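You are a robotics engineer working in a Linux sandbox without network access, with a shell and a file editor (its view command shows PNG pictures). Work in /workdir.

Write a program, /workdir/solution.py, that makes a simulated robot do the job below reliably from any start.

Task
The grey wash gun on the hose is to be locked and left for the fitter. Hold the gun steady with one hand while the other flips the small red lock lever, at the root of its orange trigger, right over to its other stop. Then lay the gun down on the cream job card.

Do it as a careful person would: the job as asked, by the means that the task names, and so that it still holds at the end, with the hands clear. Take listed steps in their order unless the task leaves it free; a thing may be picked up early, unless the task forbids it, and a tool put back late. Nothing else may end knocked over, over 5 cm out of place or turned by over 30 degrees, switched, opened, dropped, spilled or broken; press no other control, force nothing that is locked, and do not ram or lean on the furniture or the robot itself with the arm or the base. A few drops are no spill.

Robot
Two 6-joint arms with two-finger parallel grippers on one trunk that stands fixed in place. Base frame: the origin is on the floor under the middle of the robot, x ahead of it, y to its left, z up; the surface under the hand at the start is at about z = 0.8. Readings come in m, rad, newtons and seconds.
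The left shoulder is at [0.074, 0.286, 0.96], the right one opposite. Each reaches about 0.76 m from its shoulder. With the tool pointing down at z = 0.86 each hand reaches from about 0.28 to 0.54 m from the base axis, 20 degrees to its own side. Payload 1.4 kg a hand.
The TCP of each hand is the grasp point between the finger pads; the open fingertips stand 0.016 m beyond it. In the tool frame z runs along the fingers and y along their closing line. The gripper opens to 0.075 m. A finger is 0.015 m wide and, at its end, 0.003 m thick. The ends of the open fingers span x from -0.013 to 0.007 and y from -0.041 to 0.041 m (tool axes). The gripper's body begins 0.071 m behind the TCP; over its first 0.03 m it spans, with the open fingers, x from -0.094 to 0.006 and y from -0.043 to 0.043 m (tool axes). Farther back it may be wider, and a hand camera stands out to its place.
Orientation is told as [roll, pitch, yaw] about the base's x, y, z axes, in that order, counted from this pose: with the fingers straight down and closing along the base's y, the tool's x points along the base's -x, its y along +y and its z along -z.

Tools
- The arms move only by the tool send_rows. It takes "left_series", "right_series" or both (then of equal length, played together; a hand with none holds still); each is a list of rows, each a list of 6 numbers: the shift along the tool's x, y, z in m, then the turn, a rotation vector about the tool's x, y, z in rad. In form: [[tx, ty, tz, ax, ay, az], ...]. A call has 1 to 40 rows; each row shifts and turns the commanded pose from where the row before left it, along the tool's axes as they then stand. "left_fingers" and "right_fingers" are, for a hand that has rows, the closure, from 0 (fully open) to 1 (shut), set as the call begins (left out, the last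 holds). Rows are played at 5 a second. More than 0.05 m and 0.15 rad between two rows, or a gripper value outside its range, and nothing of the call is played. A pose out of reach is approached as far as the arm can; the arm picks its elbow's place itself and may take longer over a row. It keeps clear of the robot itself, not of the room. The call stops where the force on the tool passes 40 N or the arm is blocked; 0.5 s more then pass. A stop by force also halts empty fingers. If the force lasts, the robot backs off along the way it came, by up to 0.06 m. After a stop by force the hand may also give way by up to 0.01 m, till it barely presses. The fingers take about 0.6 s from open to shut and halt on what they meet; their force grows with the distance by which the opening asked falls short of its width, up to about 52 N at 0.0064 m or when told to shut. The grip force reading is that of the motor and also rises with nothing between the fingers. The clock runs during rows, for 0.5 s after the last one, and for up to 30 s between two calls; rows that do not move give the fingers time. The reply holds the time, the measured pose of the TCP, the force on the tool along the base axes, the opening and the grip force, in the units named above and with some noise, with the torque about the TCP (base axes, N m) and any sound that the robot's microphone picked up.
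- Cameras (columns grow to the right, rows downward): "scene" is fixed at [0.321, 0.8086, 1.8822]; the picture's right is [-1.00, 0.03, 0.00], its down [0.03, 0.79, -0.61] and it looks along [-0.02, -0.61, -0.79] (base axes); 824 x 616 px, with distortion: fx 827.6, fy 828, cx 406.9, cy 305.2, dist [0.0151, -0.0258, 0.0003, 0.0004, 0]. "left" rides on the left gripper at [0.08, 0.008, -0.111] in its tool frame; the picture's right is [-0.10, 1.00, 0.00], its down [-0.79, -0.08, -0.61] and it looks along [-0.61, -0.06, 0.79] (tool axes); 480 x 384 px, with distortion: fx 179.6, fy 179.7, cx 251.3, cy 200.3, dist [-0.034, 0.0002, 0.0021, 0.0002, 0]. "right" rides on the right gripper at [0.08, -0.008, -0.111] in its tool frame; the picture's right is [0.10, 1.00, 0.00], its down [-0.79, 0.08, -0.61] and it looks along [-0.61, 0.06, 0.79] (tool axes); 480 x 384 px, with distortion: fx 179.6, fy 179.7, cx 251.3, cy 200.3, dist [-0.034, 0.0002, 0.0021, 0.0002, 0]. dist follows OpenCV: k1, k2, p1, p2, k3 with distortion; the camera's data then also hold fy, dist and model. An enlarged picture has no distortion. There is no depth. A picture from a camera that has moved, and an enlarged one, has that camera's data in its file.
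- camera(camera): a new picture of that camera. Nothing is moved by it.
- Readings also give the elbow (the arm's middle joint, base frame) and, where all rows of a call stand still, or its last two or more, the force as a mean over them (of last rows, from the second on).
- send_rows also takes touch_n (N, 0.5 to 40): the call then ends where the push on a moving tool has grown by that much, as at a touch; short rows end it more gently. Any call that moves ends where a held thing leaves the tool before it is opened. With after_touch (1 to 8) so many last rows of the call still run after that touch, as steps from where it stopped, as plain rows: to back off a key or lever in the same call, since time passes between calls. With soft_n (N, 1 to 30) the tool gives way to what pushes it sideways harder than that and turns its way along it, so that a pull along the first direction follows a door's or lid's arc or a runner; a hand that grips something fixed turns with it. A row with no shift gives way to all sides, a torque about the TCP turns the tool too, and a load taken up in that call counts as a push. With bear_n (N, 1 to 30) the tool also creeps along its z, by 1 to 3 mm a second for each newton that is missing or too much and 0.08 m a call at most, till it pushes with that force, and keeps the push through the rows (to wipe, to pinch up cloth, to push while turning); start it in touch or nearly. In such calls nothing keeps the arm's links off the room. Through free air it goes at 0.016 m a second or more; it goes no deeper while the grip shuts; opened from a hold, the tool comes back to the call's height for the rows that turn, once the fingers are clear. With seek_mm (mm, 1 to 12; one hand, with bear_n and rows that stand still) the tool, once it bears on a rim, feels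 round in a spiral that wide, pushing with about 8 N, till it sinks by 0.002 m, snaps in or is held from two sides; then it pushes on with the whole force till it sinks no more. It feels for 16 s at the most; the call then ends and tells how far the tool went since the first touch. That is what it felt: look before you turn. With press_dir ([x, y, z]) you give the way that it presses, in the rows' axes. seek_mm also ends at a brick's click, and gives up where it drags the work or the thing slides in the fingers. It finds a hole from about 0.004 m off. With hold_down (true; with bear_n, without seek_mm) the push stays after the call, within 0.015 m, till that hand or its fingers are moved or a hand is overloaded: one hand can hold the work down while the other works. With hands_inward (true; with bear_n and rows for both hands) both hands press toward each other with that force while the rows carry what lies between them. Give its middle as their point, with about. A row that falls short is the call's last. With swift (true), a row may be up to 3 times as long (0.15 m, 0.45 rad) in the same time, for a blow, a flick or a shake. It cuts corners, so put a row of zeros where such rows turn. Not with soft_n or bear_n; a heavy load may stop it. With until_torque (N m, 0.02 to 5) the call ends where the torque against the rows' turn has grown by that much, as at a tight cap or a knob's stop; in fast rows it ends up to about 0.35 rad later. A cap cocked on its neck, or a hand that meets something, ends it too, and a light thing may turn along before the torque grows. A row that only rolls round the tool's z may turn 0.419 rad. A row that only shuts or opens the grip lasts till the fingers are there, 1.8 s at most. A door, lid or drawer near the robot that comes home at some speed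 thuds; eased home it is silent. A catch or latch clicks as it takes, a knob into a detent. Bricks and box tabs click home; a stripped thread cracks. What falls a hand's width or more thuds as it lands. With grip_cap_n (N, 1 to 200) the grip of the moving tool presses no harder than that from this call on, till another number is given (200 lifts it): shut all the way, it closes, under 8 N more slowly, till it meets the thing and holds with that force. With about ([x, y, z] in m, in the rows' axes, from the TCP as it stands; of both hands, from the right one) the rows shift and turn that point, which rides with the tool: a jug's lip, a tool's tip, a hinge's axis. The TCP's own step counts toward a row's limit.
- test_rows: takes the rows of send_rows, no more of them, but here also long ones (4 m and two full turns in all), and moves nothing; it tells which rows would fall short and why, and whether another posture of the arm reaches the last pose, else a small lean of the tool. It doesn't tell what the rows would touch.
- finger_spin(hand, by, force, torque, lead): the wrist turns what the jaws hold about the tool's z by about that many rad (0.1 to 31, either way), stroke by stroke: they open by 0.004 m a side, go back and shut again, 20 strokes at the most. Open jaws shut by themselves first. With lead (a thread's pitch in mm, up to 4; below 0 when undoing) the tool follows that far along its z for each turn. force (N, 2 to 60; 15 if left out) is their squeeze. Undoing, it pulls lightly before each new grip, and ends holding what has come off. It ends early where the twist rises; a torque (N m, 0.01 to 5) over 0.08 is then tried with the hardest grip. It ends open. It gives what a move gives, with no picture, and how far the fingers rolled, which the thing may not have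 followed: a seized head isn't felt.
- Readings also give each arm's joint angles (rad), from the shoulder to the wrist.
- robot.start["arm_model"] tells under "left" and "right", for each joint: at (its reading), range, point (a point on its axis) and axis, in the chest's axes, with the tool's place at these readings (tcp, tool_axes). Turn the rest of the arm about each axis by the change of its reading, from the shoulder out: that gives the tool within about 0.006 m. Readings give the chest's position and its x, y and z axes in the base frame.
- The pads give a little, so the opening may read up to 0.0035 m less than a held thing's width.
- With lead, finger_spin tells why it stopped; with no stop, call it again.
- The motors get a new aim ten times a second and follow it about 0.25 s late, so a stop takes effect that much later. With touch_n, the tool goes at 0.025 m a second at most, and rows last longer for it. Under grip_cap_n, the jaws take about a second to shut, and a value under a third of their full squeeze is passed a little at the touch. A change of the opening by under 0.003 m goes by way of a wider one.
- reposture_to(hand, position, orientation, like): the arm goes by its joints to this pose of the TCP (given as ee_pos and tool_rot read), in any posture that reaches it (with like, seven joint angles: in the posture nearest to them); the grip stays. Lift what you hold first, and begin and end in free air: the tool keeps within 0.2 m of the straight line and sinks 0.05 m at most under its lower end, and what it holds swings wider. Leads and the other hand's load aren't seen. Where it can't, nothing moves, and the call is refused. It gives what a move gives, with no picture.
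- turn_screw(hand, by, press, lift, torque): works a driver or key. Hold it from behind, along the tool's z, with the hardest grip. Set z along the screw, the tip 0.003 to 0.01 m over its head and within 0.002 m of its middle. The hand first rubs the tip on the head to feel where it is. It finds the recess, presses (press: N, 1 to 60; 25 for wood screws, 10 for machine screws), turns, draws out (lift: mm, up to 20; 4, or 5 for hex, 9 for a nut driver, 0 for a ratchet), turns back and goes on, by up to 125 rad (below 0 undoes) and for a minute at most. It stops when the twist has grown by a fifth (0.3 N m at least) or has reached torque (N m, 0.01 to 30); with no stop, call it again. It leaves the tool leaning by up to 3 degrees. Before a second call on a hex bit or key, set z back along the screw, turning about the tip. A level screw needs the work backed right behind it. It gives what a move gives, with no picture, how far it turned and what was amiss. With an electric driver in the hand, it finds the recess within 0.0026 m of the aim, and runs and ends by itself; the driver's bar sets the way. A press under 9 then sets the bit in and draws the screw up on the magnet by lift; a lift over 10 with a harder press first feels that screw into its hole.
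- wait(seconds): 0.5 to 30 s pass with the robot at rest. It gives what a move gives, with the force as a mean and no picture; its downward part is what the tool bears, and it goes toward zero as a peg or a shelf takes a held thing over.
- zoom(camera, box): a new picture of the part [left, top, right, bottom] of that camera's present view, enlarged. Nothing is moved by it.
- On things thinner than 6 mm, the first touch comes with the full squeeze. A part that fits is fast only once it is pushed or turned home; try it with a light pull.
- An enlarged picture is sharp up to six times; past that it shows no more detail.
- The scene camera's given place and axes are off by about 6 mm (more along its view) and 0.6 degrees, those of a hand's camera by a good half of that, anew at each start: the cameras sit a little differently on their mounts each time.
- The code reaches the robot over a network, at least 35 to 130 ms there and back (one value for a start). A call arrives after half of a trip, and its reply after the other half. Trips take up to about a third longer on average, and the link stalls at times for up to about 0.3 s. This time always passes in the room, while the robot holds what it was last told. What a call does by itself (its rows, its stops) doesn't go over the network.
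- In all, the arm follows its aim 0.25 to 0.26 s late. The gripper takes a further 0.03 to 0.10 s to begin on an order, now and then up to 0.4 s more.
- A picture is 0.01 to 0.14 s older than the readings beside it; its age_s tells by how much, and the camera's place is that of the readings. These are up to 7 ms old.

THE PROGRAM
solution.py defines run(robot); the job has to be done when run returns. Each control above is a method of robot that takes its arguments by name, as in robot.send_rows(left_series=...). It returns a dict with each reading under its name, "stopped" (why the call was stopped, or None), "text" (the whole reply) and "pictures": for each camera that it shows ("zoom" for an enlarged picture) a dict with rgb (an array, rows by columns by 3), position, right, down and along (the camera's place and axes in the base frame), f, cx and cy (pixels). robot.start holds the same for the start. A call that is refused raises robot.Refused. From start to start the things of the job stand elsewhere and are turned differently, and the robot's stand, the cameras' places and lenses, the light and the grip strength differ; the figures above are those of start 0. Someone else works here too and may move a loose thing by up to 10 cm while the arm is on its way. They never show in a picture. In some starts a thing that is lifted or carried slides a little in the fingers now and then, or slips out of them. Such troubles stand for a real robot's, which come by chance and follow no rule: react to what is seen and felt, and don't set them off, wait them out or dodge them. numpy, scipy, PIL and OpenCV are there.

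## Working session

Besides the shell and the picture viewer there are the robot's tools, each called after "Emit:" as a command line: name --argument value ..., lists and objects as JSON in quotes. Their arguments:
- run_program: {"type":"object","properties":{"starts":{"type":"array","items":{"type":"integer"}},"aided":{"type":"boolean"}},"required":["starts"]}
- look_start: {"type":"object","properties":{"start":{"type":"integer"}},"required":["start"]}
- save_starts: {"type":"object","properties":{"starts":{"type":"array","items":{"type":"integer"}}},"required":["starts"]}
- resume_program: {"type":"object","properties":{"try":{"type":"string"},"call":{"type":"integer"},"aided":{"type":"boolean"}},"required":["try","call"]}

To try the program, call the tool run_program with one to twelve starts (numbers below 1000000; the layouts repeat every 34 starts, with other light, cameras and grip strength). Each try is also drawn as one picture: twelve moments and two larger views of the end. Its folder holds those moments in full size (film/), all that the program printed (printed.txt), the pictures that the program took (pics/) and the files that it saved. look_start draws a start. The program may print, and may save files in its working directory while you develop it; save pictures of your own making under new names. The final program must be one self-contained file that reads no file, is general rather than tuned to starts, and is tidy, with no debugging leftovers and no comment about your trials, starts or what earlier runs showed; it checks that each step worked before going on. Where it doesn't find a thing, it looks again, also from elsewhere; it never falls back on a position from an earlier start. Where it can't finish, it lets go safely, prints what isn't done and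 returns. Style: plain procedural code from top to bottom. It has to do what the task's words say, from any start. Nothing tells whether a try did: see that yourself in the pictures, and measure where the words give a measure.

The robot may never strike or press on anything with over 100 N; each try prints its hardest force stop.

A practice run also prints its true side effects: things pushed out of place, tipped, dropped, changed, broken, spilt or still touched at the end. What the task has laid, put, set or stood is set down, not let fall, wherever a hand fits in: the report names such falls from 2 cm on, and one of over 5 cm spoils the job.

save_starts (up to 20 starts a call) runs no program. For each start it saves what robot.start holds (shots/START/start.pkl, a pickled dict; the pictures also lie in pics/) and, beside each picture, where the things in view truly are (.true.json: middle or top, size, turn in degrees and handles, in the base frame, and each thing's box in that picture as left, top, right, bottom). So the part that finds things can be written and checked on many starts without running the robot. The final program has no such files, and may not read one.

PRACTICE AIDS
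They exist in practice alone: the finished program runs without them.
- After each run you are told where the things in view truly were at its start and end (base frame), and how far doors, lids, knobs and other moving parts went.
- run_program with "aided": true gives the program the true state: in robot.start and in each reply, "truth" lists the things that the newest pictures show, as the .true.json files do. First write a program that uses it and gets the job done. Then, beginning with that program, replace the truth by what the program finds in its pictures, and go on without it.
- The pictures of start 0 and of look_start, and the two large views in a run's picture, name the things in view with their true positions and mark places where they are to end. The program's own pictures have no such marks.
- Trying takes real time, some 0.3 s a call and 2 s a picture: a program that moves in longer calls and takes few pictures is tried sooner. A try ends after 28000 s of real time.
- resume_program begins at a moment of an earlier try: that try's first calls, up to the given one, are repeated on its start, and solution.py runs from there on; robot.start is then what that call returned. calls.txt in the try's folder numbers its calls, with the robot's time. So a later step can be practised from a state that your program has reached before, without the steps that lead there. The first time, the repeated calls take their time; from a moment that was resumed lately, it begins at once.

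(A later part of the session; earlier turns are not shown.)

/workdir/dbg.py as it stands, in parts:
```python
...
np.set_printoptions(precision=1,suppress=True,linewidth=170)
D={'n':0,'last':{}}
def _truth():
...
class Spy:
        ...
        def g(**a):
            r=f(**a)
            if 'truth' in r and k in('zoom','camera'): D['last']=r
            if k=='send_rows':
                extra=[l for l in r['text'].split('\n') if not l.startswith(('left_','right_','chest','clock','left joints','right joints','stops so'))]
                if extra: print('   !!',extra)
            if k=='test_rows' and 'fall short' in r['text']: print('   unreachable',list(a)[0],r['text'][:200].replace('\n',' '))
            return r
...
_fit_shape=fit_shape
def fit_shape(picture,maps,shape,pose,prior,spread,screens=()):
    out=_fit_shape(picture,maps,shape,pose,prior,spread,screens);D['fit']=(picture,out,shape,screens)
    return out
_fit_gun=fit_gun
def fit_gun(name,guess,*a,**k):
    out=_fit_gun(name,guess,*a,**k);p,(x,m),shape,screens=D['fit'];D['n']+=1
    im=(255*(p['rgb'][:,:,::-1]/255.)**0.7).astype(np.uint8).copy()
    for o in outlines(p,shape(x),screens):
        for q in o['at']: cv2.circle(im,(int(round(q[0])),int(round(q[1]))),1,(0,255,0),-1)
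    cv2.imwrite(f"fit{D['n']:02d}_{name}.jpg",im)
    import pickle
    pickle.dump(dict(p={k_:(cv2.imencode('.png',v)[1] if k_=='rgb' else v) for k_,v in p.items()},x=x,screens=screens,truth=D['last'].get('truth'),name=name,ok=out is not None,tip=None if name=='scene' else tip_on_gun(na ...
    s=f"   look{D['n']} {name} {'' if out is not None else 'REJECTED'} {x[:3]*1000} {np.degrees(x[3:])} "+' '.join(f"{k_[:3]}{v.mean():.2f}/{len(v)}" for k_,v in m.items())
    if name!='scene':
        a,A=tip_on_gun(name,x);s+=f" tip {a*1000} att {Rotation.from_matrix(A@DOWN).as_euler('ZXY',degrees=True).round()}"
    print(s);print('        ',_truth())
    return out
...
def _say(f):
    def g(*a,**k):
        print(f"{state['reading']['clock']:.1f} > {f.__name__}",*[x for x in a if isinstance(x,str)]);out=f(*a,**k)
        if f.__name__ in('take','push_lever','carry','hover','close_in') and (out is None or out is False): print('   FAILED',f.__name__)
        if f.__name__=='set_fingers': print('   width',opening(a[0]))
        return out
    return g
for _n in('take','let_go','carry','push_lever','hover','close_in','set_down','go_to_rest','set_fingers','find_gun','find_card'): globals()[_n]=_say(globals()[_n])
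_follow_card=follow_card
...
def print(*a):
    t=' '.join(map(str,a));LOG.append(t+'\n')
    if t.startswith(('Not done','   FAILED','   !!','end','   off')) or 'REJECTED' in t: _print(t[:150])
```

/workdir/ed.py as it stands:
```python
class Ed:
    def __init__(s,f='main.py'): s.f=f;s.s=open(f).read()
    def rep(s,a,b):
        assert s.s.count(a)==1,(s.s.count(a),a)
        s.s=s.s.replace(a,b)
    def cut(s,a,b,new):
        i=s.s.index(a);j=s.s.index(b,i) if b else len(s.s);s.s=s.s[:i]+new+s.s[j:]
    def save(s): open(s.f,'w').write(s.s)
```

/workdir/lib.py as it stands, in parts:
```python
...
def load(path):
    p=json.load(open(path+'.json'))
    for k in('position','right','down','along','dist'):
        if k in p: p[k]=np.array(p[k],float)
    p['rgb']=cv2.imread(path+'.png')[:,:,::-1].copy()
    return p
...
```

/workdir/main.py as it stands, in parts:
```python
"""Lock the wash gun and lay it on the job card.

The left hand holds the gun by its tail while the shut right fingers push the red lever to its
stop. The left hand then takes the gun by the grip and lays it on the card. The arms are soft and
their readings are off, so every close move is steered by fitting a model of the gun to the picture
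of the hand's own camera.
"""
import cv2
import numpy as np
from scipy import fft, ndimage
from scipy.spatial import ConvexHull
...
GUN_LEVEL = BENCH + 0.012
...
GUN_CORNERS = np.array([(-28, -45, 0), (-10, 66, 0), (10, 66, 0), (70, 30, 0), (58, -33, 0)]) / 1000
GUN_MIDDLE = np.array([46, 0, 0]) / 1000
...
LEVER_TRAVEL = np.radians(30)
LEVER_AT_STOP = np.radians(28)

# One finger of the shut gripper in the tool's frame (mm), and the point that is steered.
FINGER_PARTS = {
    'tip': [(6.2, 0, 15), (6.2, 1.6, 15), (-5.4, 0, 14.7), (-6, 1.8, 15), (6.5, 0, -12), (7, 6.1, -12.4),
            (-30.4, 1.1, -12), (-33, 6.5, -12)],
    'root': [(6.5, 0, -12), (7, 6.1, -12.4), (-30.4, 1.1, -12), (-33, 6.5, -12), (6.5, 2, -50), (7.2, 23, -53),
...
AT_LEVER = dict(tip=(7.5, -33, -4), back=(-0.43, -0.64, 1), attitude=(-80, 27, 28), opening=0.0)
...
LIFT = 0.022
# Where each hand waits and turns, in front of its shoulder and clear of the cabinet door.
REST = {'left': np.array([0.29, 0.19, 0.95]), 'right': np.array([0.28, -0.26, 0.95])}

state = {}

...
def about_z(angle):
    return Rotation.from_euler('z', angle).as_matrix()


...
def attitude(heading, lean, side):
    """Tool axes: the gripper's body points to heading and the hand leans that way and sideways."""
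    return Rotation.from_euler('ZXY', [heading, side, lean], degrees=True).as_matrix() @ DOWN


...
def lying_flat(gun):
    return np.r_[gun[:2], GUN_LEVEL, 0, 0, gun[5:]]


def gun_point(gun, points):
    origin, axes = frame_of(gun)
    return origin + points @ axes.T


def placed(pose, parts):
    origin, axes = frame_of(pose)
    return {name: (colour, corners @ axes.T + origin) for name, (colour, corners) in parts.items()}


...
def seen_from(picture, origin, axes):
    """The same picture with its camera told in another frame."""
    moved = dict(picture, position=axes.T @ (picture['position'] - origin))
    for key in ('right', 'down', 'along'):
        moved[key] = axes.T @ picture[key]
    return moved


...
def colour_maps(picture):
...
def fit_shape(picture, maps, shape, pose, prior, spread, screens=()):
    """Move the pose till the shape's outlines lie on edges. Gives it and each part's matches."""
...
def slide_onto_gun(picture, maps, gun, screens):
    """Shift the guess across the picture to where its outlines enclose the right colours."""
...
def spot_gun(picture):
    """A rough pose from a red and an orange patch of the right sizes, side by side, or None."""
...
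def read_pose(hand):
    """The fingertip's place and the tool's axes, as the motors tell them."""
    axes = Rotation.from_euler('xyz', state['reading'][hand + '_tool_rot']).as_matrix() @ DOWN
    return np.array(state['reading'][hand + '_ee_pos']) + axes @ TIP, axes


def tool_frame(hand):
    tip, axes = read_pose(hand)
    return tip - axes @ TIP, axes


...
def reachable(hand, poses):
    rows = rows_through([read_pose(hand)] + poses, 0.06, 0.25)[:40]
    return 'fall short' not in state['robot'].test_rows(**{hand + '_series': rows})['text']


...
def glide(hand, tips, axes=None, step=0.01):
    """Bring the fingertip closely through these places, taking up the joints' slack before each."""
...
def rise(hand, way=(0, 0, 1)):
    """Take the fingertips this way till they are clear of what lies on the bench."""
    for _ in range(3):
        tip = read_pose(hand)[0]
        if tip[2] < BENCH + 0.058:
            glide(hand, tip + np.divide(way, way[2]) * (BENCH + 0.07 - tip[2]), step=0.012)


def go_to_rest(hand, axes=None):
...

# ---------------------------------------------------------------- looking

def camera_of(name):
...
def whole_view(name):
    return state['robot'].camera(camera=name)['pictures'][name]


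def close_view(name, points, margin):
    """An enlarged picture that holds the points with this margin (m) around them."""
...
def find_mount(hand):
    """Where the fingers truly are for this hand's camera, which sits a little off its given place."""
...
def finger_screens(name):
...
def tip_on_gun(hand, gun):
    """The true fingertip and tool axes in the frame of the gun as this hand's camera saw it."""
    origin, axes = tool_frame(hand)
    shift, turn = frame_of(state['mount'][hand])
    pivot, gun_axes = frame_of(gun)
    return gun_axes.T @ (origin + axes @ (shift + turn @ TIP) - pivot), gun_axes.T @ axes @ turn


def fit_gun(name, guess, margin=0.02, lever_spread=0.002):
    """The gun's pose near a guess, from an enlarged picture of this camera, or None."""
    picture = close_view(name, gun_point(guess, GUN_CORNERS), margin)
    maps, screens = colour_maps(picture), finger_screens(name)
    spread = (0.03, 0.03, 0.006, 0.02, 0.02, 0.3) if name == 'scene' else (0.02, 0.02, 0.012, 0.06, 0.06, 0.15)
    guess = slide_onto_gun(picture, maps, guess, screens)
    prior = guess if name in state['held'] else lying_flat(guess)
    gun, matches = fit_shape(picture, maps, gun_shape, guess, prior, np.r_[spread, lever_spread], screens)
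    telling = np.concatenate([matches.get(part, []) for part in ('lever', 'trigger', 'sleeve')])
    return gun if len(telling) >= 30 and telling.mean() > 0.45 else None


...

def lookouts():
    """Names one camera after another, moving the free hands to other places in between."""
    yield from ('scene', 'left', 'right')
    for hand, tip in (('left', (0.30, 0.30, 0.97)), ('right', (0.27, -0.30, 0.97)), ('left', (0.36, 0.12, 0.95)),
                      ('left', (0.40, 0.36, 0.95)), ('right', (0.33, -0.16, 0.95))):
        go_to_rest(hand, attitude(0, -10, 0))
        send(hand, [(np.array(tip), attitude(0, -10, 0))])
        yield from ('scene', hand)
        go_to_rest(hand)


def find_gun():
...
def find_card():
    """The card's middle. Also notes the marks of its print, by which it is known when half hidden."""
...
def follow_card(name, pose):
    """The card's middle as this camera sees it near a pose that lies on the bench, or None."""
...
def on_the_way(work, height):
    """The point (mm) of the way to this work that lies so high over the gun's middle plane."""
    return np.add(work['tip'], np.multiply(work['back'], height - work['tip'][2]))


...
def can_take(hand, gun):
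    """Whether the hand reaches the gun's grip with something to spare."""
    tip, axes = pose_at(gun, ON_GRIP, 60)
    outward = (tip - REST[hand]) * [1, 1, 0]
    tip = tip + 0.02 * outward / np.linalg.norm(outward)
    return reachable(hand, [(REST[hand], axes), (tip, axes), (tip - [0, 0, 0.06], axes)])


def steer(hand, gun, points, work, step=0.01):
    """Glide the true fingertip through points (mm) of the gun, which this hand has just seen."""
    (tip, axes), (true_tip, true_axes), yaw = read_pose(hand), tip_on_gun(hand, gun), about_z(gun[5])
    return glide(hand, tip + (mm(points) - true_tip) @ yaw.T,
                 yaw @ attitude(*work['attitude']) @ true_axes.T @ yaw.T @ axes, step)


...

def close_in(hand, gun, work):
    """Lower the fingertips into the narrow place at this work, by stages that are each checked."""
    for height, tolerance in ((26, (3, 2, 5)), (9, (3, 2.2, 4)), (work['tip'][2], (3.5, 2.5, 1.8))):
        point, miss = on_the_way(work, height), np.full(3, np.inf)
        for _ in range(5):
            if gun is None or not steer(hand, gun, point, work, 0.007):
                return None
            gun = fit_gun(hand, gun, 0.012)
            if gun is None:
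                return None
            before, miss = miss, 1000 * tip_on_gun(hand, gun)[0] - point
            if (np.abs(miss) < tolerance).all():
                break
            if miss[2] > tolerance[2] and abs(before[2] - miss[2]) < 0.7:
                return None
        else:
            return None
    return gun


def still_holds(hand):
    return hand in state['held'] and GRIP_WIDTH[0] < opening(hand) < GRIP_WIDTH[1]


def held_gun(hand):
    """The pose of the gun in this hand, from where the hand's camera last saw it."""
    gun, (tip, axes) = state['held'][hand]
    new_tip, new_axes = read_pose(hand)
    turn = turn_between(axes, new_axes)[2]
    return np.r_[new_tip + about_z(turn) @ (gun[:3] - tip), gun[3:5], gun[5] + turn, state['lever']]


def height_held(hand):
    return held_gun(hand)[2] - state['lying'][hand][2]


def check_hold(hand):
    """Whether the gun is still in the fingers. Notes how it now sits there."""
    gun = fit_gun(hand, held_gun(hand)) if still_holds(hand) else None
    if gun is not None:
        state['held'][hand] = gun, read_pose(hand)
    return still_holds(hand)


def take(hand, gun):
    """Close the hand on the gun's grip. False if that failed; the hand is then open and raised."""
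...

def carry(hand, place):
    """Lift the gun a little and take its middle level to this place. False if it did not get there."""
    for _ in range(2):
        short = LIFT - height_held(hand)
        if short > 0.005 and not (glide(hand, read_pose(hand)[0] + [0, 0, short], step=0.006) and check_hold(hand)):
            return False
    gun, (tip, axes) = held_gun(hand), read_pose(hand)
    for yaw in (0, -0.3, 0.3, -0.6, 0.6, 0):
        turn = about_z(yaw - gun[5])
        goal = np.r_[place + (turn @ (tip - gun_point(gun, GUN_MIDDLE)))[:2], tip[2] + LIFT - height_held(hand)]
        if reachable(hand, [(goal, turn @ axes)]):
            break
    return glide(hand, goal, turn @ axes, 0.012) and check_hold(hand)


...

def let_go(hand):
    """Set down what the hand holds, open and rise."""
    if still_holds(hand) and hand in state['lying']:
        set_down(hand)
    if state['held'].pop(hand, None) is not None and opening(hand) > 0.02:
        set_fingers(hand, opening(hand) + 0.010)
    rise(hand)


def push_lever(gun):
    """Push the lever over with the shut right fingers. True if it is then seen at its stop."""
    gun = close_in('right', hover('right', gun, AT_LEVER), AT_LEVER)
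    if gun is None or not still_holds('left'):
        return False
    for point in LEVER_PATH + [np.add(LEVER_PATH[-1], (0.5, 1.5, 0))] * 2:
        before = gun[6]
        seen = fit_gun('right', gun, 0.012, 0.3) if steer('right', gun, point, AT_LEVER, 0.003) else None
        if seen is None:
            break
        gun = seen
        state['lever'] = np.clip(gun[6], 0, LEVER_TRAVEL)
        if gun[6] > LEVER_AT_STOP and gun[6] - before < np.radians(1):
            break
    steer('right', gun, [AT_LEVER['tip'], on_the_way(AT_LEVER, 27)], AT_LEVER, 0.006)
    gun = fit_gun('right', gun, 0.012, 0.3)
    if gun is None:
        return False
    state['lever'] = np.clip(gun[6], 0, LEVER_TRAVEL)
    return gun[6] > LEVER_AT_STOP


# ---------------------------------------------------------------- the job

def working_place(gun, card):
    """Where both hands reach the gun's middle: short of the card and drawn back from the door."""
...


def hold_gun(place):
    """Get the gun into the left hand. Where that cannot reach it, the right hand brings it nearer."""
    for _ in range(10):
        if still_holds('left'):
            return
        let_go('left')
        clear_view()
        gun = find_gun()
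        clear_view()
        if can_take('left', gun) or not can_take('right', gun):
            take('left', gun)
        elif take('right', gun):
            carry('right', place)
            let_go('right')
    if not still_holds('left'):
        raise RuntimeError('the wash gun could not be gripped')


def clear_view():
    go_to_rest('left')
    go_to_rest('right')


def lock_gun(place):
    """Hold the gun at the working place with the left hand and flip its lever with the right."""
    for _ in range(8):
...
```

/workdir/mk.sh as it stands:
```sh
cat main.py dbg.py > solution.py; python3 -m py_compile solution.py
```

View /workdir/runs/012_start2/film.png

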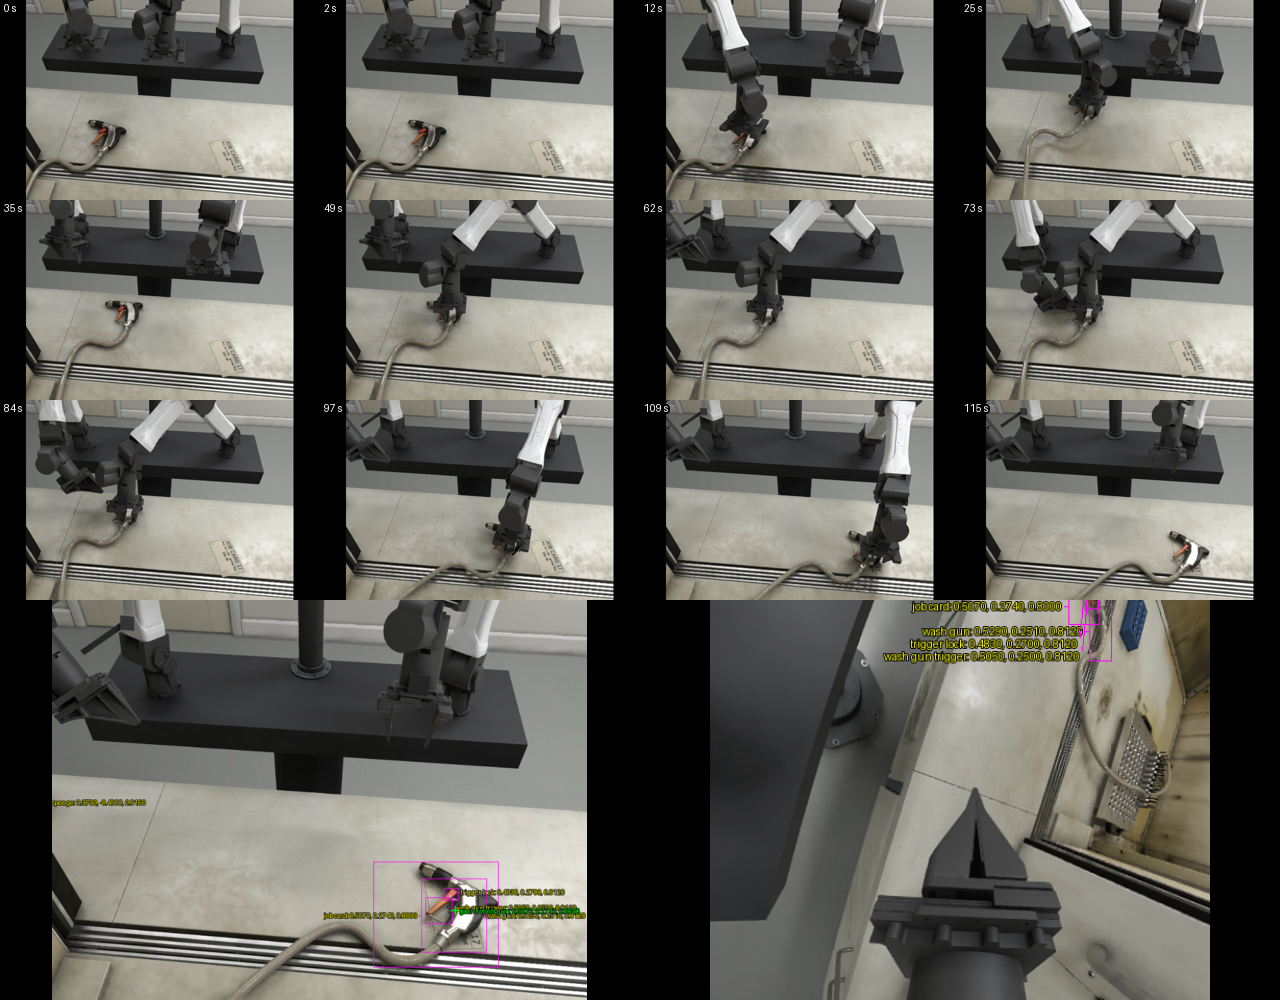

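```bash
cd /workdir && cat runs/012_start2/printed.txt | tail -30; ls shots | head -50; python3 - <<'E'
import json,glob
f=glob.glob('shots/0/pics/*scene*.true.json')+glob.glob('shots/0/*.true.json')
print(f)
print(open(f[0]).read()[:3000])
E
```

```text
   look36 scene REJECTED [474.3 272.5 811.2] [ 0.   0.2 -8.5 30. ] lev0.38/72 tri0.15/128 tai0.05/85 bac0.54/95 sle0.07/95
   off [-10.7  10. ]
end 113.8
0
1
10
11
12
13
14
15
16
17
18
19
2
20
21
22
23
24
25
26
27
28
29
3
30
31
32
33
4
5
6
7
8
9
['shots/0/pics/000_scene.true.json']
{"time_s": 0.0, "things": [{"name": "wash gun", "centre": [0.459, -0.178, 0.811], "size": [0.024, 0.168, 0.191], "yaw": -120.0, "tilt": 90, "foot_top_z": [0.798, 0.825], "box": [270, 203, 373, 270]}, {"name": "trigger lock", "centre": [0.405, -0.178, 0.812], "handles": [[0.412, -0.188, 0.812]], "moves": "turns", "axis": [0.01, 0.01, 1.0], "pivot": [0.399, -0.169, 0.812], "now": 0.0, "shut_open": [0.0, 30.0], "box": [347, 227, 357, 238]}, {"name": "job card", "centre": [0.381, 0.298, 0.8], "size": [0.127, 0.076, 0.0], "yaw": -29.0, "tilt": 0, "foot_top_z": [0.8, 0.8], "box": [313, 447, 417, 529]}, {"name": "wash gun trigger", "centre": [0.436, -0.186, 0.812], "handles": [[0.446, -0.197, 0.812]], "moves": "turns", "axis": [0.01, 0.01, 1.0], "pivot": [0.415, -0.174, 0.812], "now": -0.0, "shut_open": [0.0, 14.0], "box": [320, 224, 347, 238]}, {"name": "sponge", "centre": [0.32, -0.54, 0.816], "corners": [[0.358, -0.578, 0.803], [0.34, -0.49, 0.803], [0.281, -0.502, 0.803], [0.3, -0.59, 0.829]], "top_z": 0.832, "box": [376, 76, 417, 119]}]}
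```

```bash
cd /workdir && cat > t2.py <<'E'
import glob,pickle,sys
from main import *
np.set_printoptions(precision=1,suppress=True,linewidth=170)
rows=[]
for f in sorted(glob.glob('runs/01[12]_*/fit*.pkl')):
    d=pickle.load(open(f,'rb'))
    if not d['ok'] or d['name']=='right': continue
    T={t['name']:t for t in d['truth'] or []}
    if 'trigger lock' not in T: continue
    now=T['trigger lock']['now']
    if now<1 and np.random.rand()>0.25: continue
    p=dict(d['p']);p['rgb']=cv2.imdecode(p['rgb'],1)
    maps=colour_maps(p);g=d['x'].copy();g[6]=LEVER_TRAVEL
    spread=(0.03, 0.03, 0.006, 0.02, 0.02, 0.3) if d['name'] == 'scene' else (0.02, 0.02, 0.012, 0.06, 0.06, 0.15)
    x,m=fit_shape(p,maps,gun_shape,g,g,np.r_[spread,0.3],d['screens'])
    print(f[5:],d['name'],d['holding'],now,round(np.degrees(x[6]),1),None if d['tip'] is None else d['tip'][0]*1000, round(m.get('lever',np.zeros(1)).mean(),2),len(m.get('lever',[])))
E
OMP_NUM_THREADS=1 python3 t2.py | sort -k4,4 -k2,2 | cut -c1-110
```

```text
011_start0/fit14.pkl left [] 0.0 30.0 [48.5 20.7 21. ] 0.0 27
011_start0/fit17.pkl left [] 0.0 30.0 [48.1 21.6  8.4] 0.0 26
011_start0/fit18.pkl left [] 0.0 30.0 [47.8 23.7 -7.4] 0.0 24
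011_start1/fit17.pkl left [] 0.0 3.2 [49.7 21.7 -5.5] 0.72 25
011_start1/fit22.pkl left ['left'] 0.0 4.0 [49.2 20.5 -6.3] 0.7 23
011_start14/fit07.pkl left [] 0.0 30.0 [50.9 24.2 -5.2] 0.0 24
011_start14/fit08.pkl left ['left'] 0.0 1.6 [51.  20.6 -5.3] 0.87 23
011_start14/fit12.pkl left ['left'] 0.0 30.0 [50.7 20.2 -5.3] 0.0 22
012_start12/fit35.pkl left [] 0.0 1.4 [49.7 21.7 20.4] 0.9 30
012_start12/fit41.pkl left ['left'] 0.0 30.0 [47.8 19.6 -8.3] 0.0 22
012_start12/fit44.pkl left ['left'] 0.0 30.0 [48.8 19.7 -8.2] 0.0 22
012_start15/fit25.pkl left [] 0.0 -1.0 [67.9 26.7 59.8] 0.88 40
012_start15/fit26.pkl left [] 0.0 0.8 [50.4 21.1 22.9] 0.91 33
012_start15/fit33.pkl left ['left'] 0.0 30.0 [48.9 20.3 -7.1] 0.0 22
012_start22/fit15.pkl left [] 0.0 30.0 [-64.3 262.5 138.9] 0.0 24
012_start22/fit17.pkl left [] 0.0 30.0 [47.  18.6 21.3] 0.0 26
012_start22/fit22.pkl left ['left'] 0.0 30.0 [49.1 20.6 -7.5] 0.0 22
012_start31/fit15.pkl left [] 0.0 0.6 [46.3 20.2 22.5] 0.91 32
012_start31/fit19.pkl left [] 0.0 30.0 [50.  24.2 -6.1] 0.0 24
012_start31/fit25.pkl left [] 0.0 30.0 [51.3 22.2  9.3] 0.0 26
011_start0/fit01.pkl scene [] 0.0 -0.6 None 0.93 33
011_start1/fit12.pkl scene [] 0.0 0.7 None 0.86 55
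011_start14/fit02.pkl scene [] 0.0 0.1 None 0.89 48
011_start15/fit01.pkl scene [] 0.0 22.2 None 0.09 71
011_start15/fit24.pkl scene [] 0.0 21.7 None 0.18 63
012_start12/fit12.pkl scene [] 0.0 -0.3 None 0.64 73
012_start27/fit02.pkl scene [] 0.0 -0.2 None 0.82 52
012_start27/fit16.pkl scene [] 0.0 -0.3 None 0.82 53
012_start31/fit13.pkl scene [] 0.0 -0.0 None 0.8 79
011_start0/fit31.pkl left ['left'] 30.0 29.3 [47.2 20.6 -7.5] 0.59 22
011_start0/fit32.pkl left ['left'] 30.0 29.5 [47.6 20.8 -7.4] 0.54 22
011_start0/fit33.pkl left ['left'] 30.0 29.2 [47.4 20.1 -7.4] 0.64 22
011_start0/fit34.pkl left ['left'] 30.0 29.1 [48.  20.3 -7.5] 0.63 22
011_start1/fit33.pkl left ['left'] 30.0 28.9 [49.7 20.3 -6.4] 0.61 21
011_start1/fit34.pkl left ['left'] 30.0 29.2 [49.6 20.7 -6.7] 0.6 20
011_start1/fit35.pkl left ['left'] 30.0 29.2 [49.2 20.2 -6.6] 0.68 21
011_start1/fit36.pkl left ['left'] 30.0 29.1 [49.5 20.5 -6.5] 0.68 20
011_start14/fit23.pkl left ['left'] 30.0 29.1 [50.7 20.7 -5.4] 0.58 25
011_start14/fit24.pkl left ['left'] 30.0 29.4 [50.9 20.6 -5.3] 0.57 25
011_start14/fit25.pkl left ['left'] 30.0 29.2 [51.  20.1 -5.7] 0.6 25
011_start14/fit26.pkl left ['left'] 30.0 29.2 [51.  20.7 -5.3] 0.65 24
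012_start12/fit57.pkl left ['left'] 30.0 29.4 [49.3 20.3 -8.3] 0.59 25
012_start12/fit58.pkl left ['left'] 30.0 29.2 [49.1 19.7 -8.1] 0.58 22
012_start12/fit59.pkl left ['left'] 30.0 29.3 [49.2 19.6 -8.9] 0.59 25
012_start12/fit60.pkl left ['left'] 30.0 29.2 [49.1 19.8 -8.6] 0.58 25
012_start15/fit45.pkl left ['left'] 30.0 29.3 [49.2 20.  -7.4] 0.56 22
012_start15/fit46.pkl left ['left'] 30.0 29.3 [49.2 20.4 -7.3] 0.56 22
012_start15/fit57.pkl left [] 30.0 30.0 [65.5 30.1 60.1] 0.93 33
012_start15/fit58.pkl left [] 30.0 28.8 [50.4 16.8 30. ] 0.62 35
012_start15/fit59.pkl left [] 30.0 29.1 [46.1 20.  22.8] 0.75 33
012_start15/fit60.pkl left [] 30.0 28.9 [50.7 20.4 15.6] 0.65 26
012_start15/fit61.pkl left [] 30.0 29.1 [49.6 23.1  8. ] 0.62 26
012_start15/fit62.pkl left [] 30.0 28.9 [49.5 21.4 -8. ] 0.56 24
012_start15/fit63.pkl left ['left'] 30.0 29.2 [48.6 20.  -8.1] 0.56 22
012_start15/fit64.pkl left ['left'] 30.0 29.1 [48.4 20.  -7.8] 0.57 22
012_start15/fit65.pkl left ['left'] 30.0 29.0 [48.6 19.9 -7.8] 0.55 22
012_start15/fit66.pkl left ['left'] 30.0 29.1 [50.9 20.9 -7.3] 0.64 28
012_start15/fit67.pkl left ['left'] 30.0 29.0 [50.8 20.8 -7.1] 0.64 27
012_start2/fit32.pkl left ['left'] 30.0 29.2 [49.9 20.4 -6.1] 0.51 22
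012_start2/fit33.pkl left ['left'] 30.0 29.6 [50.1 20.8 -6.9] 0.5 22
012_start2/fit34.pkl left ['left'] 30.0 29.1 [50.  20.1 -7.5] 0.59 22
012_start2/fit35.pkl left ['left'] 30.0 29.1 [50.3 20.1 -7.2] 0.58 24
012_start2/fit37.pkl left [] 30.0 31.7 [-151.2 -141.5  139.6] 0.92 33
012_start22/fit35.pkl left ['left'] 30.0 29.0 [48.8 20.8 -7.7] 0.53 22
012_start22/fit36.pkl left ['left'] 30.0 29.3 [49.1 20.5 -7.4] 0.61 22
012_start22/fit37.pkl left ['left'] 30.0 28.7 [51.5 21.5 -5.6] 0.61 20
012_start22/fit38.pkl left ['left'] 30.0 28.7 [51.8 21.  -5. ] 0.63 19
012_start31/fit43.pkl left ['left'] 30.0 28.8 [50.6 20.7 -6.5] 0.58 22
012_start31/fit44.pkl left ['left'] 30.0 29.3 [50.6 20.7 -6.8] 0.61 22
012_start31/fit45.pkl left ['left'] 30.0 29.6 [50.4 20.4 -6.6] 0.61 22
012_start31/fit46.pkl left ['left'] 30.0 29.3 [50.8 20.3 -7. ] 0.54 22
011_start0/fit35.pkl scene [] 30.0 29.6 None 0.67 48
011_start1/fit37.pkl scene [] 30.0 29.3 None 0.71 67
011_start14/fit27.pkl scene [] 30.0 29.5 None 0.7 64
012_start12/fit61.pkl scene [] 30.0 30.0 None 0.5 79
012_start12/fit62.pkl scene [] 30.0 30.0 None 0.51 79
012_start15/fit47.pkl scene [] 30.0 29.6 None 0.49 82
012_start15/fit56.pkl scene [] 30.0 28.6 None 0.44 70
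012_start2/fit38.pkl scene [] 30.0 28.8 None 0.44 67
012_start22/fit39.pkl scene [] 30.0 30.8 None 0.77 56
012_start22/fit40.pkl scene [] 30.0 31.0 None 0.77 56
012_start31/fit47.pkl scene [] 30.0 29.6 None 0.54 82
012_start31/fit48.pkl scene [] 30.0 29.7 None 0.51 79
```

```bash
cd /workdir && cp main.py main_012.py && python3 - <<'E'
from ed import Ed
e=Ed()
e.cut('"""Lock the wash gun','import cv2','''"""Lock the wash gun and lay it on the job card.

The left hand holds the gun by its grip while the shut right fingers push the red lever to its other
stop; then the gun is carried low over the bench to the card and set down. Where the left hand cannot
reach the gun, the right hand first brings it nearer. The arms are soft and their readings are off, so
every close move is steered by fitting a model of the gun to the picture of the hand's own camera.
"""
from itertools import product

''')
e.rep('''LEVER_AT_STOP = np.radians(28)
''','''LEVER_AT_STOP = np.radians(28)
ANY_LEVER = (0, LEVER_TRAVEL / 2, LEVER_TRAVEL)

# How far the stiff hose turns the free gun (rad) for each metre that it is moved along x and y.
HOSE_SWING = np.array([-1.8, -0.55])
''')
e.rep('''0.28, -0.26, 0.95])}
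''','''0.28, -0.26, 0.95])}
OTHER = {'left': 'right', 'right': 'left'}
''')
e.rep('''def placed(pose, parts):''','''def middle_of(gun):
    return gun_point(gun, GUN_MIDDLE)[:2]


def placed(pose, parts):''')
e.rep('''# ---------------------------------------------------------------- looking
''','''def clear_view():
    go_to_rest('left')
    go_to_rest('right')


# ---------------------------------------------------------------- looking
''')
e.cut('def fit_gun(','def lookouts','''def fit_gun(name, guess, margin=0.012, turns=(0,), levers=()):
    """The gun's pose near a guess, from an enlarged picture of this camera, or None.

    The fit is begun with the guess turned by each of the turns. Given angles to begin the lever
    with, it also measures the lever's angle.
    """
    picture = close_view(name, gun_point(guess, GUN_CORNERS), margin)
    maps, screens = colour_maps(picture), finger_screens(name)
    spread = (0.03, 0.03, 0.006, 0.02, 0.02, 0.3) if name == 'scene' else (0.02, 0.02, 0.012, 0.06, 0.06, 0.15)
    spread = np.r_[spread, 0.3 if levers else 0.002]
    best, gun = 0, None
    for turn, lever in product(turns, levers or guess[6:]):
        start = slide_onto_gun(picture, maps, np.r_[guess[:5], guess[5] + turn, lever], screens)
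        prior = start if name in state['held'] else lying_flat(start)
        pose, matches = fit_shape(picture, maps, gun_shape, start, prior, spread, screens)
        telling = np.concatenate([matches.get(part, []) for part in ('lever', 'trigger', 'sleeve')])
        if len(telling) >= 30 and telling.mean() > 0.45 and (telling - 0.3).sum() > best:
            best, gun = (telling - 0.3).sum(), pose
    return gun


def see_gun(name, guess=None):
    """The gun as this camera sees it, near the guess or else anywhere in its view, or None."""
    gun = None if guess is None else fit_gun(name, guess, 0.02)
    if gun is None:
        guess = spot_gun(whole_view(name))
        gun = None if guess is None else fit_gun(name, guess, 0.02, (0, -0.2, 0.2), ANY_LEVER)
    return gun


''')
e.cut('def close_in(','def still_holds','''def close_in(hand, gun, work):
    """Lower the fingertips into the narrow place at this work, by stages that are each checked."""
    for height, tolerance in ((26, (3, 2, 8)), (9, (3, 2.3, 5)), (work['tip'][2], (3.5, 3, 1.8))):
        point, miss = on_the_way(work, height), np.full(3, np.inf)
        for _ in range(6):
            if gun is None or not steer(hand, gun, point, work, 0.007):
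                return None
            gun = fit_gun(hand, gun)
            if gun is None:
                return None
            before, miss = miss, 1000 * tip_on_gun(hand, gun)[0] - point
            landed = miss[2] > tolerance[2] and abs(before[2] - miss[2]) < 0.7
            if landed and miss[2] > 4:
                return None
            if (np.abs(miss) < tolerance)[:2 if landed else 3].all():
                break
        else:
            return None
    return gun


''')
e.rep("gun = fit_gun(hand, held_gun(hand)) if","gun = fit_gun(hand, held_gun(hand), 0.02) if")
e.cut('def carry(','def let_go','''def carry(hand, place, yaw=0):
    """Lift the gun a little and take its middle level to this place, or as near as the arm reaches.

    False if the gun was lost or the arm was stopped.
    """
    for _ in range(2):
        short = LIFT - height_held(hand)
        if short > 0.005 and not (glide(hand, read_pose(hand)[0] + [0, 0, short], step=0.006) and check_hold(hand)):
            return False
    gun, (tip, axes) = held_gun(hand), read_pose(hand)
    inward = (REST[hand][:2] - place) / np.linalg.norm(REST[hand][:2] - place)
    for back, swing in product((0, 0.015, 0.04), (0, -0.3, 0.3)):
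        turn = about_z(yaw + swing - gun[5])
        goal = np.r_[place + back * inward + turn[:2, :2] @ (tip[:2] - middle_of(gun)),
                     tip[2] + LIFT - height_held(hand)]
        if reachable(hand, [(goal, turn @ axes)]):
            return glide(hand, goal, turn @ axes, 0.012) and check_hold(hand)
    return False


def set_down(hand):
    """Lower the held gun straight down till the bench takes it."""
    spot, axes = read_pose(hand)
    for _ in range(4):
        height = height_held(hand)
        if not still_holds(hand) or height < -0.001:
            return
        glide(hand, np.r_[spot[:2], read_pose(hand)[0][2] - height - 0.003], axes, 0.005)
        if height_held(hand) > height - 0.0015:
            return


''')
e.rep("seen = fit_gun('right', gun, 0.012, 0.3) if","seen = fit_gun('right', gun, levers=(before,)) if")
e.rep("gun = fit_gun('right', gun, 0.012, 0.3)\n","gun = fit_gun('right', gun, levers=ANY_LEVER)\n")
e.rep('''# ---------------------------------------------------------------- the job
''','''def card_from_hand(hand, aim):
    """The card's middle as the carrying hand's camera sees it near this aim, or None."""
    gun = held_gun(hand)
    bench = np.r_[gun[:2], state['lying'][hand][2:5], 0]
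    between = (middle_of(gun) + 2 * aim) / 3
    return follow_card(hand, np.r_[gun_point(bench, np.r_[between - gun[:2], 0]), bench[3:]])


def card_from_gun(gun):
    """The way from the lying gun's middle to that of the card, or None if too little of the card shows."""
    for name in ('scene', 'left', 'right'):
        seen = see_gun(name, gun)
        card = None if seen is None else follow_card(name, seen)
        if card is not None:
            return card - middle_of(seen)
    return None


# ---------------------------------------------------------------- the job
''')
e.cut('def hold_gun(',None,'''def hold_gun(hand, place):
    """Get the gun into this hand. Where that cannot reach it, the other hand brings it to the place."""
    for _ in range(10):
        if still_holds(hand):
            return
        let_go(hand)
        let_go(OTHER[hand])
        clear_view()
        gun = state['found'] = find_gun()
        clear_view()
        if can_take(hand, gun) or not can_take(OTHER[hand], gun):
            take(hand, gun)
        elif take(OTHER[hand], gun):
            carry(OTHER[hand], place)
    if not still_holds(hand):
        raise RuntimeError('the wash gun could not be gripped')


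def lock_gun(place):
    """Hold the gun at the working place with the left hand and flip its lever with the right."""
    for _ in range(8):
        hold_gun('left', place)
        gun = held_gun('left')
        if np.linalg.norm(middle_of(gun) - place) > 0.03 or abs(gun[5]) > 0.15:
            if not carry('left', place):
                let_go('left')
                continue
            set_down('left')
        go_to_rest('right', attitude(*AT_LEVER['attitude']))
        if check_hold('left'):
            locked = push_lever(held_gun('left'))
            rise('right', read_pose('right')[1][:, 2])
            go_to_rest('right')
            if locked:
                state['lever'] = LEVER_TRAVEL
                return
    raise RuntimeError('the lock lever was not brought to its stop')


def bring_over_card(hand, card):
    """Carry the gun over the card, looking for that anew at each stage. False if the gun was lost."""
    found = state['found']
    skew = state['lying'][hand][:2] - found[:2]
    skew *= np.linalg.norm(skew) < 0.03
    aim = card + skew
    for stage in range(6):
        middle = middle_of(held_gun(hand))
        seen = card_from_hand(hand, aim) if np.linalg.norm(aim - middle) < 0.17 else None
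        if seen is None:
            seen = follow_card('scene', np.r_[aim, GUN_LEVEL, 0, 0, 0])
            seen = None if seen is None else seen + skew
        aim = aim if seen is None else seen
        distance = np.linalg.norm(aim - middle)
        if stage > 0 and distance < 0.006:
            break
        yaw = np.clip(found[5] + HOSE_SWING @ (aim - middle_of(found)), -0.45, 0.45)
        if not carry(hand, aim + (middle - aim) * (0.12 / distance if distance > 0.17 else 0), yaw):
            return False
    return True


def lay_on_card(place, card):
    """Lay the gun on the card, and once more if it is then seen off the middle. Gives the gun as it lies."""
    for attempt in range(8):
        laid = np.r_[card - GUN_MIDDLE[:2], GUN_LEVEL, 0, 0, 0, LEVER_TRAVEL]
        hand = 'right' if not can_take('left', laid) and can_take('right', laid) else 'left'
        hold_gun(hand, place)
        bring_over_card(hand, card)
        let_go(hand)
        clear_view()
        gun = find_gun()
        off = card_from_gun(gun)
        card = card if off is None else middle_of(gun) + off
        if np.linalg.norm(card - middle_of(gun)) < (0.025 if off is None else min(0.014 + 0.003 * attempt, 0.025)):
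            return gun
    raise RuntimeError('the gun does not lie on the job card')


def run(robot):
    state.clear()
    state.update({'robot': robot, 'reading': robot.start, 'lever': 0.0, 'held': {}, 'lying': {},
                  'slack': {}, 'mount': {}, 'lens': {'scene': robot.start['pictures']['scene']}})
    for hand in ('left', 'right'):
        state['slack'][hand] = np.zeros(6)
        state['lens'][hand] = seen_from(robot.start['pictures'][hand], *tool_frame(hand))
        state['mount'][hand] = find_mount(hand)
    try:
        gun = find_gun()
        card = find_card()
        place = working_place(gun, card)
        for _ in range(3):
            lock_gun(place)
            gun = lay_on_card(place, card)
            if gun[6] > 0.8 * LEVER_TRAVEL:
                return
            state['lever'], card = max(gun[6], 0), middle_of(gun)
        raise RuntimeError('the lock lever does not stay at its stop')
    except (RuntimeError, robot.Refused) as trouble:
        print('Not done:', trouble)
        for hand in ('right', 'left'):
            let_go(hand)
''')
e.save()
d=Ed('dbg.py')
d.rep('''    out=_fit_shape(picture,maps,shape,pose,prior,spread,screens);D['fit']=(picture,out,shape,screens)
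''','''    out=_fit_shape(picture,maps,shape,pose,prior,spread,screens);D['fits'].append((picture,out,shape,screens))
''')
d.rep("D={'n':0,'last':{}}","D={'n':0,'last':{},'fits':[]}")
d.rep("    out=_fit_gun(name,guess,*a,**k);p,(x,m),shape,screens=D['fit'];D['n']+=1",
"    D['fits']=[];out=_fit_gun(name,guess,*a,**k);p,(x,m),shape,screens=([f for f in D['fits'] if f[1][0] is out]+D['fits'])[0];D['n']+=1")
d.rep("'find_gun','find_card'):","'find_gun','find_card','bring_over_card'):")
d.rep("in('take','push_lever','carry','hover','close_in')","in('take','push_lever','carry','hover','close_in','bring_over_card')")
d.save()
E
sh mk.sh; python3 -m pyflakes main.py 2>/dev/null; grep -n "fit_gun(" main.py
```

```text
533:def fit_gun(name, guess, margin=0.012, turns=(0,), levers=()):
556:    gun = None if guess is None else fit_gun(name, guess, 0.02)
559:        gun = None if guess is None else fit_gun(name, guess, 0.02, (0, -0.2, 0.2), ANY_LEVER)
664:            gun = fit_gun(hand, gun)
696:    gun = fit_gun(hand, held_gun(hand), 0.02) if still_holds(hand) else None
763:        seen = fit_gun('right', gun, levers=(before,)) if steer('right', gun, point, AT_LEVER, 0.003) else None
771:    gun = fit_gun('right', gun, levers=ANY_LEVER)
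```

Emit:
run_program --starts '[15,27,2,3,4,5,6,8]' --aided true

```text
start 15: the program ran to its end; ended at 114 s after 116 calls; force stops 0; side effects: none; picture: runs/013_start15/film.png
truly, at the start (base frame, m): wash gun middle [0.509, -0.178, 0.811], turned -120.0 degrees; trigger lock middle [0.455, -0.179, 0.812], turned to 0.0 degrees (shut 0.0, open 30.0); job card middle [0.502, 0.016, 0.8], turned 35.0 degrees; wash gun trigger middle [0.486, -0.186, 0.812], turned to -0.0 degrees (shut 0.0, open 14.0); sponge middle [0.37, -0.54, 0.816]; spray bottle middle [0.4, -0.68, 0.935], turned -70.0 degrees
truly, at the end (base frame, m): wash gun middle [0.508, -0.002, 0.812], turned -150.0 degrees; trigger lock middle [0.461, 0.016, 0.812], turned to 30.0 degrees (shut 0.0, open 30.0); job card middle [0.503, 0.015, 0.8], turned 34.0 degrees; wash gun trigger middle [0.484, -0.003, 0.812], turned to -0.0 degrees (shut 0.0, open 14.0); sponge middle [0.37, -0.54, 0.816]
truly, parts that move: trigger lock turns from 0 (shut) to 30 (open) degrees: 0 at the start, 0 to 30 on the way, 30 at the end; wash gun trigger turns from 0 (shut) to 14 (open) degrees: -0 at the start, -0 to -0 on the way, -0 at the end
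   off [5.8 2.9]
end 112.0

start 27: the program ran to its end; ended at 136 s after 147 calls; force stops 0; side effects: none; picture: runs/013_start27/film.png
truly, at the start (base frame, m): wash gun middle [0.459, -0.128, 0.811], turned -120.0 degrees; trigger lock middle [0.405, -0.128, 0.812], turned to 0.0 degrees (shut 0.0, open 30.0); job card middle [0.323, 0.288, 0.8], turned -117.0 degrees; spray bottle trigger middle [0.337, -0.596, 1.025], turned to -0.0 degrees (shut 0.0, open 20.0); sponge middle [0.32, -0.49, 0.816]; spray bottle middle [0.35, -0.63, 0.935], turned -70.0 degrees; wash gun trigger middle [0.436, -0.136, 0.812], turned to -0.0 degrees (shut 0.0, open 14.0); rag middle [0.34, -0.842, 0.803]
truly, at the end (base frame, m): wash gun middle [0.347, 0.27, 0.812], turned -134.0 degrees; trigger lock middle [0.297, 0.274, 0.812], turned to 30.0 degrees (shut 0.0, open 30.0); job card middle [0.324, 0.285, 0.8], turned -115.0 degrees; wash gun trigger middle [0.324, 0.262, 0.812], turned to -0.0 degrees (shut 0.0, open 14.0); sponge middle [0.32, -0.49, 0.816]; spray bottle middle [0.35, -0.63, 0.935], turned -70.0 degrees; pin rack middle [0.665, 0.37, 0.812], turned -90.0 degrees
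truly, parts that move: trigger lock turns from 0 (shut) to 30 (open) degrees: 0 at the start, 0 to 30 on the way, 30 at the end; spray bottle trigger turns from 0 (shut) to 20 (open) degrees: -0 at the start, -0 to -0 on the way, -0 at the end; wash gun trigger turns from 0 (shut) to 14 (open) degrees: -0 at the start, -0 to -0 on the way, -0 at the end
   !! ['stopped in row 8 (right hand): the held thing left the tool; the commanded pose is now the measured one']
   FAILED carry
   !! ['stopped in row 11 (left hand): the held thing left the tool; the commanded pose is now the measured one']
   FAILED carry
   FAILED bring_over_card
   off None
   off [-8.7  4. ]
end 133.6

start 2: the program ran to its end; ended at 121 s after 114 calls; force stops 0; side effects: none; picture: runs/013_start2/film.png
truly, at the start (base frame, m): wash gun middle [0.509, -0.128, 0.811], turned -120.0 degrees; trigger lock middle [0.455, -0.129, 0.812], turned to 0.0 degrees (shut 0.0, open 30.0); job card middle [0.505, 0.274, 0.8], turned 18.0 degrees; wash gun trigger middle [0.486, -0.136, 0.812], turned to -0.0 degrees (shut 0.0, open 14.0); sponge middle [0.37, -0.49, 0.816]
truly, at the end (base frame, m): wash gun middle [0.523, 0.251, 0.812], turned -142.0 degrees; trigger lock middle [0.478, 0.272, 0.812], turned to 30.0 degrees (shut 0.0, open 30.0); job card middle [0.505, 0.273, 0.8], turned 13.0 degrees; wash gun trigger middle [0.499, 0.252, 0.812], turned to -0.0 degrees (shut 0.0, open 14.0); sponge middle [0.37, -0.49, 0.816]; spray bottle middle [0.4, -0.63, 0.935], turned -70.0 degrees
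truly, parts that move: trigger lock turns from 0 (shut) to 30 (open) degrees: 0 at the start, 0 to 30 on the way, 30 at the end; wash gun trigger turns from 0 (shut) to 14 (open) degrees: -0 at the start, -0 to -0 on the way, -0 at the end
   off [-7.4  8. ]
end 119.2

start 3: the program ran to its end; ended at 111 s after 120 calls; force stops 0; side effects: none; picture: runs/013_start3/film.png
truly, at the start (base frame, m): wash gun middle [0.509, -0.128, 0.811], turned -120.0 degrees; trigger lock middle [0.455, -0.129, 0.812], turned to 0.0 degrees (shut 0.0, open 30.0); job card middle [0.45, 0.095, 0.8], turned -153.0 degrees; wash gun trigger middle [0.486, -0.136, 0.812], turned to -0.0 degrees (shut 0.0, open 14.0); sponge middle [0.37, -0.49, 0.816]
truly, at the end (base frame, m): wash gun middle [0.464, 0.077, 0.812], turned -121.0 degrees; trigger lock middle [0.414, 0.083, 0.812], turned to 30.0 degrees (shut 0.0, open 30.0); job card middle [0.45, 0.094, 0.8], turned -153.0 degrees; wash gun trigger middle [0.441, 0.07, 0.812], turned to -0.0 degrees (shut 0.0, open 14.0); sponge middle [0.37, -0.49, 0.816]; spray bottle middle [0.4, -0.63, 0.935], turned -70.0 degrees
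truly, parts that move: trigger lock turns from 0 (shut) to 30 (open) degrees: 0 at the start, 0 to 30 on the way, 30 at the end; wash gun trigger turns from 0 (shut) to 14 (open) degrees: -0 at the start, -0 to -0 on the way, -0 at the end
   off [0.4 7.5]
end 109.4

start 4: the program ran to its end; ended at 113 s after 117 calls; force stops 0; side effects: none; picture: runs/013_start4/film.png
truly, at the start (base frame, m): wash gun middle [0.509, -0.128, 0.811], turned -120.0 degrees; trigger lock middle [0.455, -0.128, 0.812], turned to 0.0 degrees (shut 0.0, open 30.0); job card middle [0.414, 0.137, 0.8], turned -141.0 degrees; wash gun trigger middle [0.486, -0.136, 0.812], turned to -0.0 degrees (shut 0.0, open 14.0); sponge middle [0.37, -0.49, 0.816]; spray bottle middle [0.4, -0.63, 0.935], turned -70.0 degrees
truly, at the end (base frame, m): wash gun middle [0.427, 0.116, 0.812], turned -121.0 degrees; trigger lock middle [0.378, 0.121, 0.812], turned to 30.0 degrees (shut 0.0, open 30.0); job card middle [0.414, 0.137, 0.8], turned -141.0 degrees; wash gun trigger middle [0.405, 0.109, 0.812], turned to -0.0 degrees (shut 0.0, open 14.0); sponge middle [0.37, -0.49, 0.816]; spray bottle middle [0.4, -0.63, 0.935], turned -70.0 degrees
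truly, parts that move: trigger lock turns from 0 (shut) to 30 (open) degrees: 0 at the start, 0 to 30 on the way, 30 at the end; wash gun trigger turns from 0 (shut) to 14 (open) degrees: -0 at the start, -0 to -0 on the way, -0 at the end
   off [ 2.7 10. ]
end 111.3

start 5: the program ran to its end; ended at 83 s after 85 calls; force stops 0; side effects: none; picture: runs/013_start5/film.png
truly, at the start (base frame, m): wash gun middle [0.459, -0.078, 0.811], turned -120.0 degrees; trigger lock middle [0.405, -0.078, 0.812], turned to 0.0 degrees (shut 0.0, open 30.0); job card middle [0.464, 0.201, 0.8], turned 91.0 degrees; wash gun trigger middle [0.436, -0.086, 0.812], turned to -0.0 degrees (shut 0.0, open 14.0); sponge middle [0.32, -0.44, 0.816]; spray bottle middle [0.35, -0.58, 0.935], turned -70.0 degrees
truly, at the end (base frame, m): wash gun middle [0.48, 0.172, 0.812], turned -149.0 degrees; trigger lock middle [0.436, 0.197, 0.812], turned to 30.0 degrees (shut 0.0, open 30.0); job card middle [0.464, 0.2, 0.8], turned 91.0 degrees; sponge middle [0.32, -0.44, 0.816]; wash gun trigger middle [0.456, 0.175, 0.812], turned to -0.0 degrees (shut 0.0, open 14.0); spray bottle middle [0.35, -0.58, 0.935], turned -70.0 degrees
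truly, parts that move: trigger lock turns from 0 (shut) to 30 (open) degrees: 0 at the start, 0 to 30 on the way, 30 at the end; wash gun trigger turns from 0 (shut) to 14 (open) degrees: -0 at the start, -0 to -0 on the way, -0 at the end
   off [-6.6 11.2]
end 81.4

start 6: the program ran to its end; ended at 113 s after 118 calls; force stops 0; side effects: none; picture: runs/013_start6/film.png
truly, at the start (base frame, m): wash gun middle [0.509, -0.128, 0.811], turned -120.0 degrees; trigger lock middle [0.455, -0.129, 0.812], turned to 0.0 degrees (shut 0.0, open 30.0); job card middle [0.488, 0.093, 0.8], turned 29.0 degrees; wash gun trigger middle [0.486, -0.136, 0.812], turned to -0.0 degrees (shut 0.0, open 14.0); sponge middle [0.37, -0.49, 0.816]
truly, at the end (base frame, m): wash gun middle [0.506, 0.07, 0.812], turned -151.0 degrees; trigger lock middle [0.46, 0.091, 0.812], turned to 30.0 degrees (shut 0.0, open 30.0); job card middle [0.487, 0.091, 0.8], turned 18.0 degrees; wash gun trigger middle [0.482, 0.07, 0.812], turned to -0.0 degrees (shut 0.0, open 14.0); sponge middle [0.37, -0.49, 0.816]; spray bottle middle [0.4, -0.63, 0.935], turned -70.0 degrees
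truly, parts that move: trigger lock turns from 0 (shut) to 30 (open) degrees: 0 at the start, 0 to 30 on the way, 30 at the end; wash gun trigger turns from 0 (shut) to 14 (open) degrees: -0 at the start, -0 to -0 on the way, -0 at the end
   off [-7.5  5.5]
end 111.2

start 8: the program ran to its end; ended at 165 s after 185 calls; force stops 0; side effects: none; picture: runs/013_start8/film.png
truly, at the start (base frame, m): wash gun middle [0.509, -0.128, 0.811], turned -120.0 degrees; trigger lock middle [0.455, -0.129, 0.812], turned to 0.0 degrees (shut 0.0, open 30.0); job card middle [0.385, 0.273, 0.8], turned -167.0 degrees; wash gun trigger middle [0.486, -0.136, 0.812], turned to -0.0 degrees (shut 0.0, open 14.0); sponge middle [0.37, -0.49, 0.816]
truly, at the end (base frame, m): wash gun middle [0.397, 0.268, 0.812], turned -143.0 degrees; trigger lock middle [0.346, 0.271, 0.812], turned to 30.0 degrees (shut 0.0, open 30.0); job card middle [0.385, 0.273, 0.8], turned -167.0 degrees; wash gun trigger middle [0.374, 0.26, 0.812], turned to -0.0 degrees (shut 0.0, open 14.0); sponge middle [0.37, -0.49, 0.816]; spray bottle middle [0.4, -0.63, 0.935], turned -70.0 degrees
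truly, parts that move: trigger lock turns from 0 (shut) to 30 (open) degrees: 0 at the start, 0 to 30 on the way, 30 at the end; wash gun trigger turns from 0 (shut) to 14 (open) degrees: -0 at the start, -0 to -0 on the way, -0 at the end
   !! ['stopped in row 7 (left hand): the held thing left the tool; the commanded pose is now the measured one']
   FAILED carry
   FAILED bring_over_card
   off None
   !! ['stopped in row 10 (left hand): the held thing left the tool; the commanded pose is now the measured one']
   FAILED carry
   FAILED bring_over_card
   off None
   off [ 2.6 -5.7]
end 162.7
```

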